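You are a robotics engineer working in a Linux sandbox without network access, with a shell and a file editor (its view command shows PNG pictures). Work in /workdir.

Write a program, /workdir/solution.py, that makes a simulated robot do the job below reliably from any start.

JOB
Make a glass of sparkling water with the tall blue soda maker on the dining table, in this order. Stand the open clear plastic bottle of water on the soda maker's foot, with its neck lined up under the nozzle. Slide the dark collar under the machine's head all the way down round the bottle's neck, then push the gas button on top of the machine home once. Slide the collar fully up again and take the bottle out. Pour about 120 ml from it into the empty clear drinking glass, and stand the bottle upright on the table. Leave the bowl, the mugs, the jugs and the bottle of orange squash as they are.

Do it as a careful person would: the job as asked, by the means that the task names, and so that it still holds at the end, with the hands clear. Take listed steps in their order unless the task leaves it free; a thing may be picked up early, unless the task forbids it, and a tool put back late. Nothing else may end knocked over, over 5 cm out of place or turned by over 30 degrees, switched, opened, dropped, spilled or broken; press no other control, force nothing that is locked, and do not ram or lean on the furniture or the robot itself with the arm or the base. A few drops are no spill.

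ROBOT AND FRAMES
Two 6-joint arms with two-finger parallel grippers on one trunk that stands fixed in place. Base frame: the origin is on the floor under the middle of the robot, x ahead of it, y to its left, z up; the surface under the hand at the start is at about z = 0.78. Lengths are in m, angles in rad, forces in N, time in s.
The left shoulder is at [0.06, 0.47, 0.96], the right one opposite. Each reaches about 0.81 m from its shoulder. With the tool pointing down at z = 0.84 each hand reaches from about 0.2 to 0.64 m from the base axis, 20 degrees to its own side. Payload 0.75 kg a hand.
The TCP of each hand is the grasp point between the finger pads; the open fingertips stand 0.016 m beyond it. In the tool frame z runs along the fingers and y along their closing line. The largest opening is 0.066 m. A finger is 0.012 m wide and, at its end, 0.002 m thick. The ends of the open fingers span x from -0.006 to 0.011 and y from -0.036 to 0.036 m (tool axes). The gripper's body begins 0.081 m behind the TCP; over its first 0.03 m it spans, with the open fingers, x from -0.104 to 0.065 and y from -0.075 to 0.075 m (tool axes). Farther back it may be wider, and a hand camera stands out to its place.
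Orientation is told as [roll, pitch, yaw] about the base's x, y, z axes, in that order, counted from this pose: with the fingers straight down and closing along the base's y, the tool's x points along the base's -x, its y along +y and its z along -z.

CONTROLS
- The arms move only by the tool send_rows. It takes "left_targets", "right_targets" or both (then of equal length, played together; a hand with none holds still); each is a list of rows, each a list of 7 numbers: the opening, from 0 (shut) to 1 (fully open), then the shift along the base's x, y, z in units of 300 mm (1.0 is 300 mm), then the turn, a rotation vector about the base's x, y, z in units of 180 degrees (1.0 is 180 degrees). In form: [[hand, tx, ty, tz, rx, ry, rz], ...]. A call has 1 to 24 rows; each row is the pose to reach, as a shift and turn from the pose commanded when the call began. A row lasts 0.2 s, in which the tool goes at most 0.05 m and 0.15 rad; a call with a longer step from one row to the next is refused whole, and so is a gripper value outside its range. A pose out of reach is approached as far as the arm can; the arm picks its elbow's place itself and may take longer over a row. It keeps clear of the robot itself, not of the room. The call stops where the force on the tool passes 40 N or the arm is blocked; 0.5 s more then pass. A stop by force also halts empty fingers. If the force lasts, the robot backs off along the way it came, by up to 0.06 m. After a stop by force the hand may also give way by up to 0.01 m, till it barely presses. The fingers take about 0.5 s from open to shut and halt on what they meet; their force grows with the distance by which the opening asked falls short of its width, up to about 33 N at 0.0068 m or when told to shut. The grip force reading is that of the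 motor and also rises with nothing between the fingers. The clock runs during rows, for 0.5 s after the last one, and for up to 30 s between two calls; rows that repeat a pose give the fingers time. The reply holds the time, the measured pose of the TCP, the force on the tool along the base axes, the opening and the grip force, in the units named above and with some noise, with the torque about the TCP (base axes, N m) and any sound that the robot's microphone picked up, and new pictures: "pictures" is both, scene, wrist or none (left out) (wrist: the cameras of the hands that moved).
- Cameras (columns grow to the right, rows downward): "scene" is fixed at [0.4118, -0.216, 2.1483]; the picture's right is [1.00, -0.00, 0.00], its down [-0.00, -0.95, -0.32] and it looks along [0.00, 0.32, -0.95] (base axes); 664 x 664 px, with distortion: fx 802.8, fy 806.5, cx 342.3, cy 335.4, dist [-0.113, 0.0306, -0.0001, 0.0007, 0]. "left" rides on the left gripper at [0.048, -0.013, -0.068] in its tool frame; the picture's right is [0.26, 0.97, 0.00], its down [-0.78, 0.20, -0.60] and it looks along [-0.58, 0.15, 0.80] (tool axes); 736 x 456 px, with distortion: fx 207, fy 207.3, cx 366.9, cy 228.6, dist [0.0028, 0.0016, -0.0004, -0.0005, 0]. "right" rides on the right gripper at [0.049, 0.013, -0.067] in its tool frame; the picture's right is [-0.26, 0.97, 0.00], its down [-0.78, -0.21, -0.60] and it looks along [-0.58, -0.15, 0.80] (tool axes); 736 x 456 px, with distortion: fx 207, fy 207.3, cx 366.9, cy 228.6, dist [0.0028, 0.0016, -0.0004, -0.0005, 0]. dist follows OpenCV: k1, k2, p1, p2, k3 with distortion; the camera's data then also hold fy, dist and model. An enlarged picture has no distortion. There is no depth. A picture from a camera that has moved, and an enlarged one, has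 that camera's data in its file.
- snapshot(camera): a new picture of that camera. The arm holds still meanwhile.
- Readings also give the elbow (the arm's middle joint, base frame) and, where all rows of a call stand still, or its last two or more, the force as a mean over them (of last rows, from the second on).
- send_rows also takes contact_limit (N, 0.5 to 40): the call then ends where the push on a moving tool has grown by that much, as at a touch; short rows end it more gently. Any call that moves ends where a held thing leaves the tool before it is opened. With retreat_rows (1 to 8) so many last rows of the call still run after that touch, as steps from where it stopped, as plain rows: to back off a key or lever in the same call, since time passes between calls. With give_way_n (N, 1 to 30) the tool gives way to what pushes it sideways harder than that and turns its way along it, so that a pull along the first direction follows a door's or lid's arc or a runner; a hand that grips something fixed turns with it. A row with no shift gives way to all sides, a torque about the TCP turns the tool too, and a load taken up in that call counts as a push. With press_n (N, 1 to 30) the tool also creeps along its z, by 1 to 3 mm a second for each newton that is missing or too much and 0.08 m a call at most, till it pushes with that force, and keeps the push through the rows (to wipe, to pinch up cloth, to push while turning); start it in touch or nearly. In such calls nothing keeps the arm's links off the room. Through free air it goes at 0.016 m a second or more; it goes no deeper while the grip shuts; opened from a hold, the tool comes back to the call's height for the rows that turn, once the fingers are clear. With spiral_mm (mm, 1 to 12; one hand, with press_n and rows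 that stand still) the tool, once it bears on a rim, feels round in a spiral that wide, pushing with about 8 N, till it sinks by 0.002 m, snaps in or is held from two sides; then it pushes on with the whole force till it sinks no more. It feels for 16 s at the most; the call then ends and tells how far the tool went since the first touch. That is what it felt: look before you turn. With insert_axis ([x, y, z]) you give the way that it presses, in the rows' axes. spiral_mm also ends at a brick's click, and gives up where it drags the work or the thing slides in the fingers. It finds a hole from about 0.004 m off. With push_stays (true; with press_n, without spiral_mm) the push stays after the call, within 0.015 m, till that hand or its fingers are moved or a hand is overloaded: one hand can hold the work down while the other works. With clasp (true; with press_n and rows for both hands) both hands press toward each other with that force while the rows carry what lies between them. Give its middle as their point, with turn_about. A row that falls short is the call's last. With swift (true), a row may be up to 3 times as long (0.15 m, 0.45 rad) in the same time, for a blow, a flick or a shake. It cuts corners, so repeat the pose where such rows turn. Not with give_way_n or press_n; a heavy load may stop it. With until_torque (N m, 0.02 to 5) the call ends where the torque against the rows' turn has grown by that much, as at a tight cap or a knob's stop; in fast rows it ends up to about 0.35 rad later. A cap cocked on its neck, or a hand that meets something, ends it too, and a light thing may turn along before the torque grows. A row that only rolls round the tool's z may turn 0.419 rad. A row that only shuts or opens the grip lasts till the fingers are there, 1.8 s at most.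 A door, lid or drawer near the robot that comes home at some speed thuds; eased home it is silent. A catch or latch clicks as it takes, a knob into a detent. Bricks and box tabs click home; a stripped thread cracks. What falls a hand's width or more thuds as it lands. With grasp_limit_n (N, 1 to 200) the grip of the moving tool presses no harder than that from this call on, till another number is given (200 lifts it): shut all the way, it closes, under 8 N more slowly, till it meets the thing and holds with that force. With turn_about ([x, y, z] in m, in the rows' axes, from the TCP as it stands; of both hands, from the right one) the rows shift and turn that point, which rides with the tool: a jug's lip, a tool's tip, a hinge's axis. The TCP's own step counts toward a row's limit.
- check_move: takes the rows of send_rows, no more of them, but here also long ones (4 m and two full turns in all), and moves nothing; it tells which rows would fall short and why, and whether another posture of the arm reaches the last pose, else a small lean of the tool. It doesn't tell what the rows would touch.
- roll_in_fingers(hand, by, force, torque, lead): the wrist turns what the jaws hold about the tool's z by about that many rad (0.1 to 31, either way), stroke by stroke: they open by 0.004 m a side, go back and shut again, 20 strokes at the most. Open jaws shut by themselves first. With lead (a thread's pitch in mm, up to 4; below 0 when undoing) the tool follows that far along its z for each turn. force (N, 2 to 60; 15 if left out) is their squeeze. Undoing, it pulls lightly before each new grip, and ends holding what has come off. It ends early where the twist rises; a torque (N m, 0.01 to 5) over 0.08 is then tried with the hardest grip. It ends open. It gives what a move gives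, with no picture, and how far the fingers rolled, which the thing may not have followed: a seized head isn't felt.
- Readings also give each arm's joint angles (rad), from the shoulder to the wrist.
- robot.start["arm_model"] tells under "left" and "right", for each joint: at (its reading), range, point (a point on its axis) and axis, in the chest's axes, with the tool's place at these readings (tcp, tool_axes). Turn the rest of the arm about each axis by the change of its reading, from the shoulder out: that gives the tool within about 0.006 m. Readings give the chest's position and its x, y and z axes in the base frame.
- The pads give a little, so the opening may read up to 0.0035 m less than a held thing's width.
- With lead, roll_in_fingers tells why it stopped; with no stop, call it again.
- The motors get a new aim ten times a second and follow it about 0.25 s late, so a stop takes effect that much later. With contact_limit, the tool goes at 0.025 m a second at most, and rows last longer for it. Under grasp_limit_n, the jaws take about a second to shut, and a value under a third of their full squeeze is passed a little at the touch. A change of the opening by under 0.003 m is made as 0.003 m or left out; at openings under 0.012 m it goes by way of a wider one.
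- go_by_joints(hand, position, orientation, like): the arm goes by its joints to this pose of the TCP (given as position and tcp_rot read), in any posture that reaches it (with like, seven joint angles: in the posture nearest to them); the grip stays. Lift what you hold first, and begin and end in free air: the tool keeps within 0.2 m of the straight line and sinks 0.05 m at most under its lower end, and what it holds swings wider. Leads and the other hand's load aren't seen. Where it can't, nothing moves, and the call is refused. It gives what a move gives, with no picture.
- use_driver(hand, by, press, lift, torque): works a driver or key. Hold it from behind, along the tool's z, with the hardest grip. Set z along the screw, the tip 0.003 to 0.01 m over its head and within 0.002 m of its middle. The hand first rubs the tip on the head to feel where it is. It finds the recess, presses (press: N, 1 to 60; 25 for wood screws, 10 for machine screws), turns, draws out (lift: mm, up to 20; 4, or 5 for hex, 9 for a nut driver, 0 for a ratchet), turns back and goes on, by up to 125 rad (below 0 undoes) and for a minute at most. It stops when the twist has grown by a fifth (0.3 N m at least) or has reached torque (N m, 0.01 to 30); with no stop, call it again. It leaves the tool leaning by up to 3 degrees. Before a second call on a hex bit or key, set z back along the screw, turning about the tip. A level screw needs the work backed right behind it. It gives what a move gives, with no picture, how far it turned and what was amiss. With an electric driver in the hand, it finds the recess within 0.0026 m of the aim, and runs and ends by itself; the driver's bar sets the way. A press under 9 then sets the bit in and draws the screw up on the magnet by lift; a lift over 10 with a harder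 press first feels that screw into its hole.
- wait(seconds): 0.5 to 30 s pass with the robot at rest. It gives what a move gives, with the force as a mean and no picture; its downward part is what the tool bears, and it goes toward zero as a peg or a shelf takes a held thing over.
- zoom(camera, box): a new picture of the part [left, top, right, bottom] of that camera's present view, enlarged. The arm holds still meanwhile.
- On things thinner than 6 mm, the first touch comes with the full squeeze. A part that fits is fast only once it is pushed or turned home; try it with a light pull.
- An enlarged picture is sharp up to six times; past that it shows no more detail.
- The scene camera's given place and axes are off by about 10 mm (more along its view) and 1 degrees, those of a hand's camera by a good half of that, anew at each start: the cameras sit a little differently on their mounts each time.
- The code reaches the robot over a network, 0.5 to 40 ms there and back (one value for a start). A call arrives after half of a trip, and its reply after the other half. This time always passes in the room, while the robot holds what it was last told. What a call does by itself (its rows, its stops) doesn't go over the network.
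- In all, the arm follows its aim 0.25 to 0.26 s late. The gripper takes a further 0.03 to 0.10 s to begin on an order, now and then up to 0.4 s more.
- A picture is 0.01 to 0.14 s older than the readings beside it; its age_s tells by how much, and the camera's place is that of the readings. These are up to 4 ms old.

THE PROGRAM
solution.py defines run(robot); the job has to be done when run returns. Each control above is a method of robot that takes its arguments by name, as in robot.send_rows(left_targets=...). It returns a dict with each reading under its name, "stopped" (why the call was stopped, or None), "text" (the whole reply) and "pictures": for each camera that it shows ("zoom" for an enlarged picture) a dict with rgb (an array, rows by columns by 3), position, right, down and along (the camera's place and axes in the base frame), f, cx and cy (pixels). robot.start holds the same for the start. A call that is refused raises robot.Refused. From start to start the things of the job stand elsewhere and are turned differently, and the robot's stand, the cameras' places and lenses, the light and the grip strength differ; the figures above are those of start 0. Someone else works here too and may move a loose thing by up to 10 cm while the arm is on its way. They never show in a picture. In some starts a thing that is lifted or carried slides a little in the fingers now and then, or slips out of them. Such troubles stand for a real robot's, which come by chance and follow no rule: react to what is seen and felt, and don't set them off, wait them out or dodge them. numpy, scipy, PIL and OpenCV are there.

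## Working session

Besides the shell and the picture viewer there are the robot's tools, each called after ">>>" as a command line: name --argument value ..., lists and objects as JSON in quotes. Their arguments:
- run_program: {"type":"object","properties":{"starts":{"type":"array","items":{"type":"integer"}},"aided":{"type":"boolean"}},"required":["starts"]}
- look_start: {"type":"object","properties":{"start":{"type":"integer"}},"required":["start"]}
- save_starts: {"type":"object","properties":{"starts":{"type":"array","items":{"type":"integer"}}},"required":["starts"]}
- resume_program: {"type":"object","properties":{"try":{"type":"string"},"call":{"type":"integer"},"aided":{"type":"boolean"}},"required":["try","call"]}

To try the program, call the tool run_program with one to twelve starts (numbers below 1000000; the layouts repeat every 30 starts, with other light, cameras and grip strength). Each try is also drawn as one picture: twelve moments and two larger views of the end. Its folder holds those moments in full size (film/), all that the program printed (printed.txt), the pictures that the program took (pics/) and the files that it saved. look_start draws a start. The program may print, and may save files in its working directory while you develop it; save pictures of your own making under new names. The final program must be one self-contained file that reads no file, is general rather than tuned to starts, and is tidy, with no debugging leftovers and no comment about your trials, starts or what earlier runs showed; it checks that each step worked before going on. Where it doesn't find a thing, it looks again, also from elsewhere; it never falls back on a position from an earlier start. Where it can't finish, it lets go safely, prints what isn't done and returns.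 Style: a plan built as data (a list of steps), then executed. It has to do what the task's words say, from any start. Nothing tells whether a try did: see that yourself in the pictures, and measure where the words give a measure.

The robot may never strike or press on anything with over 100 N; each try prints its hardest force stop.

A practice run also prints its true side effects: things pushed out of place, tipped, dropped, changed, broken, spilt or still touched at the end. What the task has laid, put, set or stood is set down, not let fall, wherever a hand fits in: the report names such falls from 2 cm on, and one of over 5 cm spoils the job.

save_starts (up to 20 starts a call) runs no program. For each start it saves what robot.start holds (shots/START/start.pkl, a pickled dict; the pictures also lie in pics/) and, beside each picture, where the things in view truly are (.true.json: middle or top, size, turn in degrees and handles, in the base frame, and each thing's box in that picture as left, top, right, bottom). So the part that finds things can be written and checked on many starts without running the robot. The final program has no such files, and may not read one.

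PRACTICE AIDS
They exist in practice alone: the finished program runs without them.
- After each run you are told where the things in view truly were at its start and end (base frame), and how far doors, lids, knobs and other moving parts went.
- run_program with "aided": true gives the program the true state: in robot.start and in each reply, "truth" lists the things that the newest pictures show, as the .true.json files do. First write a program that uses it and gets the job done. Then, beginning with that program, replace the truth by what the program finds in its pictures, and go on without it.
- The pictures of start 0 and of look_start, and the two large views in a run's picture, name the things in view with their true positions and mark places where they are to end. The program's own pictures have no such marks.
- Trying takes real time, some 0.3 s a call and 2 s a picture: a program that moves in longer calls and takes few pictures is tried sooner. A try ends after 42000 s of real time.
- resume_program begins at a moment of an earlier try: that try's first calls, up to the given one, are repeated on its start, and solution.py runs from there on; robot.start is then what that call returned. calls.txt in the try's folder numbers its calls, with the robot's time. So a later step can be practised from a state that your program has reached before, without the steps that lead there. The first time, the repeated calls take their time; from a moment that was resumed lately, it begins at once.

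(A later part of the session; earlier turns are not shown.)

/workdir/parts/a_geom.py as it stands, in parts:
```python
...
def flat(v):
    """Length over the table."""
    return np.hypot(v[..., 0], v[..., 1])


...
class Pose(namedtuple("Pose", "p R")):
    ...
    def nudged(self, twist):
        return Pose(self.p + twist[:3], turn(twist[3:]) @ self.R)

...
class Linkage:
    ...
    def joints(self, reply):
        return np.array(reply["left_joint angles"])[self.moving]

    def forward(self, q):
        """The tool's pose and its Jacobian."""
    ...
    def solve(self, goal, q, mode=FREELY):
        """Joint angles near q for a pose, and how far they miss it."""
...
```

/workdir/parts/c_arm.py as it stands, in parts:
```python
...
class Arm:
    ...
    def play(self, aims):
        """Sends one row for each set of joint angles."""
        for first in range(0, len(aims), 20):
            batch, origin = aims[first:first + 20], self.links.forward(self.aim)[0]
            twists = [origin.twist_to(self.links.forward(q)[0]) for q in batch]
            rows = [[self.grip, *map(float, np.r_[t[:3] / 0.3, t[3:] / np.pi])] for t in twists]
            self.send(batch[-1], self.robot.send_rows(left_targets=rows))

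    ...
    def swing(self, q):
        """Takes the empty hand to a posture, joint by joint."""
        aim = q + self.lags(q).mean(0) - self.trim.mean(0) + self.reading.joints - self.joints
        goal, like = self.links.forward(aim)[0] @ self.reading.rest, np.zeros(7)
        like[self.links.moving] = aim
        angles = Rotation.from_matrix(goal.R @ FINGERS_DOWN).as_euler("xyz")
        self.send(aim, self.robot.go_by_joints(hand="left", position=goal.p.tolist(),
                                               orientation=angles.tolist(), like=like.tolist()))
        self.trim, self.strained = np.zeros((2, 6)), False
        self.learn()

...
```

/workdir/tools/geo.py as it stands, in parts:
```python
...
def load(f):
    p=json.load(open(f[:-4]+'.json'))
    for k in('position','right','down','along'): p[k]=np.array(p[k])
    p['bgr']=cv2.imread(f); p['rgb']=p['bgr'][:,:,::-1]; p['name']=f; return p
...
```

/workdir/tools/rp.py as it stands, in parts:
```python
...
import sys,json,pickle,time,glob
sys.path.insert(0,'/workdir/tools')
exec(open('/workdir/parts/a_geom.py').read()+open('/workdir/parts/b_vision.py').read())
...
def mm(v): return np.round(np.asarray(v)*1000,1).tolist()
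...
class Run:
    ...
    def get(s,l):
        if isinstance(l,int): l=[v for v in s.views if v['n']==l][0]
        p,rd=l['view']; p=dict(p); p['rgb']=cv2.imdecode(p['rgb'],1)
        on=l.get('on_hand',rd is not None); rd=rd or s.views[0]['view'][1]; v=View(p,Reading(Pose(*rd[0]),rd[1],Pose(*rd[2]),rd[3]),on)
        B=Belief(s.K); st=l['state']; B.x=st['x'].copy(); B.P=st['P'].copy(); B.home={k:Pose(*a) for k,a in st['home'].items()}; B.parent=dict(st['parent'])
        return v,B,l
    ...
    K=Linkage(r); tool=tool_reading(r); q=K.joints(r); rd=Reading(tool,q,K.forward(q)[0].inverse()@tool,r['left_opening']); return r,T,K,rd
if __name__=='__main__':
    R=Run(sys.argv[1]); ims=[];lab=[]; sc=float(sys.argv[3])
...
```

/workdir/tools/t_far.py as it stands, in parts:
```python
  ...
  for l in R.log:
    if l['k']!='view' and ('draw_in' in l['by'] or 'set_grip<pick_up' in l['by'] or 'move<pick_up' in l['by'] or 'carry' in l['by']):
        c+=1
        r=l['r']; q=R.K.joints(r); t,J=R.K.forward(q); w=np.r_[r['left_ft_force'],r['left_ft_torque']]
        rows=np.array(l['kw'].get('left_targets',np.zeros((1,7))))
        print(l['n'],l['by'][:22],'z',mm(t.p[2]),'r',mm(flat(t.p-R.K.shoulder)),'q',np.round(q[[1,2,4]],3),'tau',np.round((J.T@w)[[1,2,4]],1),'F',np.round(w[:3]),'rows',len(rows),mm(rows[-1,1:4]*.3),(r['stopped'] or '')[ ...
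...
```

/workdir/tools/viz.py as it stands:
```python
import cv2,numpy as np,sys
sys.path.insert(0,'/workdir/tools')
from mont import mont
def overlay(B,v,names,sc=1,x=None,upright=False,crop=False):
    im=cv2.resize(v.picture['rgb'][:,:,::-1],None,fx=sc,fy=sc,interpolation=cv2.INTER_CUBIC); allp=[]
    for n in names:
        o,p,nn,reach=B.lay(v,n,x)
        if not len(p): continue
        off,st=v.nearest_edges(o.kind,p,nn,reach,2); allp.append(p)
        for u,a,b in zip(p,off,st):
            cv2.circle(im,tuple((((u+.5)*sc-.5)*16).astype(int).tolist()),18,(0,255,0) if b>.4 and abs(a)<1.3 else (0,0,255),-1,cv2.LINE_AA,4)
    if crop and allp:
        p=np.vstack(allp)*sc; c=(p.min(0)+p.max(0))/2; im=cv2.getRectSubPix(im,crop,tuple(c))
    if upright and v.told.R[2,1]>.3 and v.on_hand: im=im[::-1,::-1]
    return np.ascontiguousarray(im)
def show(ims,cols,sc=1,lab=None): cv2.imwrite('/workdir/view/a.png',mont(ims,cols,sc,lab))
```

```bash
cd /workdir; cat > tools/t_aim.py <<'E'
import sys; sys.path.insert(0,'/workdir/tools')
from rp import *
def replay(R):
    K=R.K; aim=K.joints(R.start); out=[]
    for l in R.log:
        if l['k']=='view': continue
        r=l['r']; q=K.joints(r); t,J=K.forward(q); w=np.r_[r['left_ft_force'],r['left_ft_torque']]; a0=aim
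        if l['k']=='send_rows':
            row=np.array(l['kw']['left_targets'][-1]); aim=K.solve(K.forward(aim)[0].nudged(np.r_[row[1:4]*.3,row[4:]*np.pi]),aim)[0]
        elif l['k']=='go_by_joints': aim=np.array(l['kw']['like'])[K.moving]
        out.append(dict(l=l,q=q,aim=aim,a0=a0,tau=J.T@w,F=w[:3],t=t,J=J,stop=bool(r['stopped'])))
        if r['stopped']: aim=q
    return out
if __name__=='__main__':
  for name in sys.argv[1:]:
    R=Run(name); print(name); c=0; qp=None
    for e in replay(R):
        l=e['l']
        if ('draw_in' in l['by'] or 'set_grip<pick_up' in l['by'] or 'move<pick_up' in l['by'] or 'carry' in l['by']) and c<12:
            c+=1; s=[1,2,4]
            print(l['n'],l['by'][:18],'r',mm(flat(e['t'].p-R.K.shoulder)),'dq',np.round((e['q']-qp)[s],3),'lag',np.round((e['aim']-e['q'])[s],3),'tau',np.round(e['tau'][s],1),'F',np.round(e['F']),'STOP'*e['stop'])
        qp=e['q']
E
python3 tools/t_aim.py 024_start6 024_start10 023_start10 022_start6 022_start7 022_start21
```

```text
024_start6
30 set_grip<pick_up<p r 733.2 dq [-0.001  0.     0.   ] lag [-0.05  -0.004 -0.007] tau [ 0.6 -2.2 -0.3] F [ 11. -12.  -0.] 
31 hoist<draw_in<pick r 733.7 dq [-0.014 -0.012  0.082] lag [-0.131 -0.013 -0.   ] tau [-0.4  0.   0.2] F [-1.  1.  1.] STOP
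35 move<settle<carry< r 730.9 dq [ 0.    -0.003  0.001] lag [-0.114  0.025 -0.016] tau [ 0.5 -0.6  0.2] F [ 3. -5.  0.] STOP
73 set_grip<pick_up<p r 741.1 dq [-0.001  0.001 -0.001] lag [-0.053  0.003 -0.009] tau [ 1.2 -2.1  0.2] F [ 15. -15.  -0.] 
74 hoist<draw_in<pick r 742.1 dq [-0.011 -0.017  0.083] lag [-0.134 -0.011  0.001] tau [-1.  -0.4  0.1] F [-0.  0.  2.] STOP
78 move<settle<carry< r 743.8 dq [ 0.002 -0.051  0.061] lag [-0.104  0.016 -0.016] tau [16.9  8.   3.7] F [ 14. -14. -22.] 
79 move<settle<carry< r 743.3 dq [-0.002  0.004 -0.002] lag [-0.138  0.046 -0.028] tau [-0.2 -1.  -0.1] F [ 4. -5.  1.] STOP
126 set_grip<pick_up<p r 752.6 dq [ 0.     0.001 -0.002] lag [-0.006 -0.005 -0.   ] tau [-3.2 -2.9 -0.6] F [ 4. -7.  5.] 
127 hoist<draw_in<pick r 754.2 dq [-0.005 -0.021  0.07 ] lag [-0.137 -0.01   0.01 ] tau [-0.5  0.7  0.4] F [-5.  4.  1.] STOP
165 set_grip<pick_up<p r 756.0 dq [-0.002  0.    -0.003] lag [-0.053 -0.003 -0.007] tau [ 0.6 -2.2 -0.3] F [ 14. -14.  -0.] 
166 hoist<draw_in<pick r 757.2 dq [-0.007 -0.02   0.073] lag [-0.136 -0.01   0.004] tau [-0.   0.7  0.5] F [-4.  2.  0.] STOP
024_start10
30 set_grip<pick_up<p r 725.9 dq [-0.002  0.002  0.001] lag [-0.055 -0.     0.003] tau [ 0.7 -1.9 -0.2] F [  9. -12.  -1.] 
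31 hoist<draw_in<pick r 727.7 dq [-0.012 -0.016  0.081] lag [-0.142 -0.015  0.01 ] tau [ 0.4 -0.5  0.5] F [ 4. -5.  1.] STOP
104 set_grip<pick_up<p r 735.9 dq [-0.001  0.005 -0.005] lag [-0.054 -0.004 -0.001] tau [ 2.  -1.8  0.2] F [ 13. -16.  -2.] 
105 hoist<draw_in<pick r 737.8 dq [-0.013 -0.016  0.082] lag [-0.136 -0.015  0.007] tau [-0.5 -0.1  0. ] F [-0.  1.  1.] STOP
144 set_grip<pick_up<p r 744.5 dq [ 0.003 -0.004 -0.005] lag [-0.012 -0.011 -0.004] tau [-3.2  1.3 -1.2] F [-16.  22.   2.] 
145 hoist<draw_in<pick r 746.5 dq [-0.01  -0.014  0.073] lag [-0.139 -0.014  0.011] tau [ 0.2 -0.3  0.5] F [ 2. -4.  1.] STOP
189 set_grip<pick_up<p r 755.1 dq [-0.002  0.005 -0.005] lag [-0.056 -0.002  0.001] tau [ 1.5 -1.1  0.3] F [ 10. -14.  -1.] 
190 hoist<draw_in<pick r 756.6 dq [-0.008 -0.015  0.07 ] lag [-0.143 -0.012  0.014] tau [-0.5 -0.2  0.3] F [ 0. -0.  1.] STOP
023_start10
28 set_grip<pick_up<p r 726.7 dq [ 0.001 -0.002 -0.002] lag [-0.005 -0.019  0.001] tau [-2.9  1.1 -0.4] F [-11.  15.   3.] 
29 move<draw_in<pick_ r 726.7 dq [-0.012 -0.003  0.051] lag [-0.144 -0.016  0.031] tau [-0.9 -1.1  0.1] F [ 3. -4.  2.] STOP
69 set_grip<pick_up<p r 739.1 dq [ 0.002 -0.004 -0.009] lag [-0.01  -0.008 -0.008] tau [-3.6  0.9 -1. ] F [-13.  20.   3.] 
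70 move<draw_in<pick_ r 739.0 dq [-0.009  0.     0.037] lag [-0.146 -0.008  0.037] tau [-0.1 -0.4  0.3] F [ 2. -2.  1.] STOP
107 set_grip<pick_up<p r 746.8 dq [ 0.    -0.001  0.004] lag [-0.012 -0.008 -0.005] tau [-2.9 -0.2 -1.1] F [-10.  10.   2.] 
108 move<draw_in<pick_ r 746.7 dq [-0.014 -0.002  0.05 ] lag [-0.141 -0.007  0.029] tau [-0.1  0.1  0.4] F [1. 0. 1.] STOP
114 move<settle<carry< r 752.3 dq [-0.004 -0.082  0.089] lag [-0.092  0.022 -0.012] tau [14.1  8.1  3.3] F [  4.  -6. -19.] 
115 move<settle<carry< r 751.4 dq [0.    0.01  0.002] lag [-0.116  0.05  -0.024] tau [0.6 3.1 0.2] F [-14.  17.  -3.] STOP
155 set_grip<pick_up<p r 746.6 dq [ 0.006 -0.009  0.002] lag [-0.008 -0.012 -0.003] tau [-3.6  1.  -1.1] F [-15.  21.   4.] 
179 set_grip<pick_up<p r 751.1 dq [-0.002  0.001 -0.002] lag [-0.054 -0.003 -0.008] tau [ 2.3 -2.5  0.8] F [ 20. -27.  -0.] 
180 move<draw_in<pick_ r 751.1 dq [-0.016 -0.003  0.07 ] lag [-0.134 -0.009  0.003] tau [0.2 0.3 0.3] F [0. 1. 0.] STOP
022_start6
31 set_grip<pick_up<s r 733.5 dq [-0.004  0.003  0.004] lag [-0.05  -0.004  0.001] tau [ 1.6 -2.2  0.2] F [ 15. -15.  -1.] 
32 move<pick_up<seat_ r 736.3 dq [ 0.    -0.026  0.061] lag [-0.103 -0.016 -0.005] tau [10.2  4.8  2.3] F [  8.  -8. -14.] 
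35 move<settle<carry< r 733.0 dq [-0.01   0.025 -0.016] lag [-0.111  0.004 -0.008] tau [0.1 2.3 0.2] F [-10.  12.  -1.] STOP
74 set_grip<pick_up<s r 741.2 dq [-0.001  0.002 -0.001] lag [-0.052  0.003 -0.01 ] tau [ 0.2 -2.8 -0.5] F [ 12. -15.   0.] 
75 move<pick_up<seat_ r 743.9 dq [-0.002 -0.027  0.059] lag [-0.101 -0.011 -0.009] tau [14.7  7.1  3.3] F [ 11. -12. -19.] 
78 move<settle<carry< r 742.7 dq [-0.007  0.007  0.014] lag [-0.106  0.004 -0.005] tau [-0.7  0.5  0.3] F [-4.  4.  1.] STOP
116 set_grip<pick_up<s r 745.7 dq [-0.001  0.     0.005] lag [-0.051  0.003 -0.009] tau [-0.2 -3.2 -0.5] F [ 16. -16.   1.] 
117 move<pick_up<seat_ r 747.6 dq [-0.002 -0.021  0.058] lag [-0.099 -0.015 -0.01 ] tau [10.5  4.5  2.2] F [  9. -12. -14.] 
120 move<settle<carry< r 749.3 dq [-0.002 -0.023  0.056] lag [-0.1   -0.02  -0.001] tau [10.6  4.7  2.1] F [  8. -12. -14.] 
121 move<settle<carry< r 750.0 dq [ 0.    -0.009  0.015] lag [-0.132 -0.015 -0.012] tau [18.8  8.1  4.2] F [ 20. -22. -23.] 
122 move<carry<seat_bo r 749.7 dq [-0.002  0.002  0.   ] lag [-0.52   0.692 -0.343] tau [ 0.   0.7 -0.1] F [-4.  5. -1.] STOP
156 set_grip<pick_up<s r 742.3 dq [-0.002  0.002  0.   ] lag [-0.053  0.004 -0.008] tau [ 0.9 -2.1 -0.2] F [ 12. -14.  -1.] 
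022_start7
68 set_grip<pick_up<s r 656.6 dq [-0.002  0.005 -0.005] lag [-0.044 -0.001 -0.009] tau [ 1.3 -2.7  0.4] F [  8. -16.  -0.] 
69 move<pick_up<seat_ r 656.5 dq [-0.038 -0.01   0.059] lag [-0.066 -0.021 -0.004] tau [10.3  7.   2.8] F [  0.   1. -16.] 
72 move<settle<carry< r 654.5 dq [-0.007  0.01  -0.003] lag [-0.068 -0.004 -0.018] tau [8.8 1.4 2.6] F [ 11. -20. -11.] 
73 move<settle<carry< r 653.1 dq [-0.011  0.004 -0.009] lag [-0.064 -0.008 -0.01 ] tau [8.8 2.1 2.3] F [ 11. -16. -12.] 
74 move<carry<seat_bo r 581.8 dq [-0.178  0.328 -0.14 ] lag [-0.063 -0.003 -0.007] tau [7.9 1.6 2.7] F [ 10. -15. -11.] 
76 move<carry<seat_bo r 523.5 dq [-0.148  0.234 -0.087] lag [-0.055 -0.    -0.015] tau [7.5 1.4 2.8] F [ 11. -13. -11.] 
244 set_grip<pick_up<t r 568.0 dq [-0.003  0.001  0.005] lag [-0.042  0.003 -0.   ] tau [ 1.9 -2.2  0. ] F [12. -7. -3.] 
245 move<pick_up<take_ r 568.5 dq [-0.009 -0.005  0.022] lag [-0.06  -0.015 -0.003] tau [9.1 6.6 2.9] F [  1.   2. -17.] 
266 move<carry<pour r 399.5 dq [-0.241  0.349 -0.106] lag [-0.037  0.    -0.019] tau [6.1 1.4 2.8] F [ 11.  -9. -12.] 
268 move<carry<pour r 321.0 dq [-0.258  0.257  0.005] lag [-0.033 -0.003  0.002] tau [5.6 2.1 2.8] F [ 13.  -7. -16.] 
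347 move<settle<carry< r 338.8 dq [ 0.015 -0.01   0.003] lag [-0.002 -0.016 -0.005] tau [-0.2  3.5  0.1] F [-10.   6.  -3.] 
348 move<settle<carry< r 339.2 dq [ 0.011  0.001 -0.005] lag [-0.005 -0.002 -0.007] tau [-2.1 -2.5 -1. ] F [-1. -2.  8.] 
022_start21
27 set_grip<pick_up<s r 642.9 dq [ 0.001 -0.004  0.001] lag [-0.002 -0.014 -0.003] tau [-2.8  0.4 -0.8] F [-8.  7.  4.] 
28 move<pick_up<seat_ r 643.9 dq [-0.047 -0.017  0.067] lag [-0.068 -0.018 -0.009] tau [9.9 6.8 2.8] F [ -0.   1. -16.] 
31 move<settle<carry< r 646.0 dq [ 0.009 -0.009  0.01 ] lag [-0.012 -0.023 -0.008] tau [-0.5  3.8 -0.1] F [-16.  12.  -2.] 
32 move<settle<carry< r 647.5 dq [ 0.012 -0.005 -0.003] lag [-0.015 -0.021 -0.012] tau [-0.8  3.4  0.3] F [-14.  12.   0.] 
33 move<carry<seat_bo r 558.1 dq [-0.227  0.396 -0.164] lag [-0.056 -0.004 -0.013] tau [8.4 1.6 2.9] F [ 14. -12. -13.] 
35 move<carry<seat_bo r 527.5 dq [-0.071  0.122 -0.048] lag [-0.053 -0.004 -0.012] tau [7.8 1.4 2.8] F [ 11. -13. -12.] 
85 set_grip<pick_up<s r 600.9 dq [ 0.     0.004 -0.002] lag [-0.005 -0.001 -0.004] tau [-3.  -2.  -0.7] F [-0.  0.  6.] 
86 move<pick_up<seat_ r 601.7 dq [-0.001 -0.005  0.016] lag [-0.065 -0.021 -0.002] tau [10.2  7.3  3.2] F [  0.   2. -18.] 
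304 set_grip<pick_up<t r 556.5 dq [-0.002  0.     0.   ] lag [-0.041 -0.01  -0.008] tau [ 1.4 -0.1  0.6] F [ 5. -1. -1.] 
305 move<pick_up<take_ r 556.6 dq [-0.007 -0.003  0.019] lag [-0.058 -0.017 -0.004] tau [5.9 4.1 1.9] F [  1.   0. -11.] 
352 set_grip<pick_up<t r 512.7 dq [0.    0.    0.002] lag [-0.036  0.005 -0.01 ] tau [ 1.2 -1.6 -0. ] F [ 8. -4. -2.] 
353 move<pick_up<take_ r 514.3 dq [-0.009 -0.01   0.028] lag [-0.056 -0.015 -0.007] tau [8.9 6.9 3.3] F [  1.   1. -18.] 
```

```bash
cd /workdir; python3 - <<'E'
import sys; sys.path.insert(0,'/workdir/tools')
from rp import *
ims=[cv2.imread(f'shots/{s}/pics/000_scene.png') for s in (6,16)]
cv2.imwrite('view/a.png',np.hstack(ims))
r=pickle.load(open('shots/6/start.pkl','rb'))
for s in ('left','right'):
    m=r['arm_model'][s]; print(s); 
    for k in ('at','range','point','axis','tcp','tool_axes'): print(' ',k,np.round(m[k],3).tolist())
for t in json.load(open('shots/6/pics/000_scene.true.json'))['things']: print(t['name'],t.get('centre',t.get('top')),t.get('size'))
E
```

```text
left
  at [0.002, -0.335, 0.0, 1.585, -0.001, 1.901, 0.001]
  range [[-3.054, 3.054], [-1.815, 1.222], [0.0, 0.0], [0.035, 3.107], [-3.054, 3.054], [-1.833, 2.199], [-3.054, 3.054]]
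  point [[0.06, 0.47, -0.048], [0.06, 0.47, 0.0], [0.06, 0.47, 0.0], [0.018, 0.47, 0.303], [0.207, 0.47, 0.366], [0.302, 0.469, 0.398], [0.301, 0.47, 0.293]]
  axis [[0.0, 0.0, -1.0], [0.002, 1.0, 0.0], [0.0, 0.0, 0.0], [0.002, 1.0, 0.0], [-0.949, 0.002, -0.315], [0.002, 1.0, 0.001], [0.009, -0.001, 1.0]]
  tcp [0.301, 0.47, 0.198]
  tool_axes [[-1.0, 0.0, 0.008], [0.0, 1.0, 0.001], [-0.008, 0.001, -1.0]]
right
  at [0.001, -0.337, 0.0, 1.583, -0.001, 1.9, 0.003]
  range [[-3.054, 3.054], [-1.815, 1.222], [0.0, 0.0], [0.035, 3.107], [-3.054, 3.054], [-1.833, 2.199], [-3.054, 3.054]]
  point [[0.06, -0.47, -0.048], [0.06, -0.47, 0.0], [0.06, -0.47, 0.0], [0.017, -0.47, 0.303], [0.206, -0.47, 0.367], [0.301, -0.47, 0.399], [0.301, -0.47, 0.294]]
  axis [[0.0, 0.0, 1.0], [-0.001, 1.0, 0.0], [0.0, 0.0, 0.0], [-0.001, 1.0, 0.0], [0.948, 0.001, 0.319], [-0.001, 1.0, -0.001], [-0.004, -0.001, -1.0]]
  tcp [0.3, -0.47, 0.199]
  tool_axes [[-1.0, 0.004, 0.004], [0.004, 1.0, -0.001], [-0.004, -0.001, -1.0]]
soda bottle [0.526, -0.095, 0.894] [0.08, 0.078, 0.228]
soda maker's seat [0.59, 0.2, 0.795] [0.084, 0.084]
soda maker collar [0.585, 0.2, 1.15] None
soda maker gas button [0.61, 0.2, 1.236] None
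juice glass [0.391, 0.236, 0.828] [0.07, 0.068, 0.095]
dining table [0.44, -0.08, 0.78] [1.4, 0.24]
```

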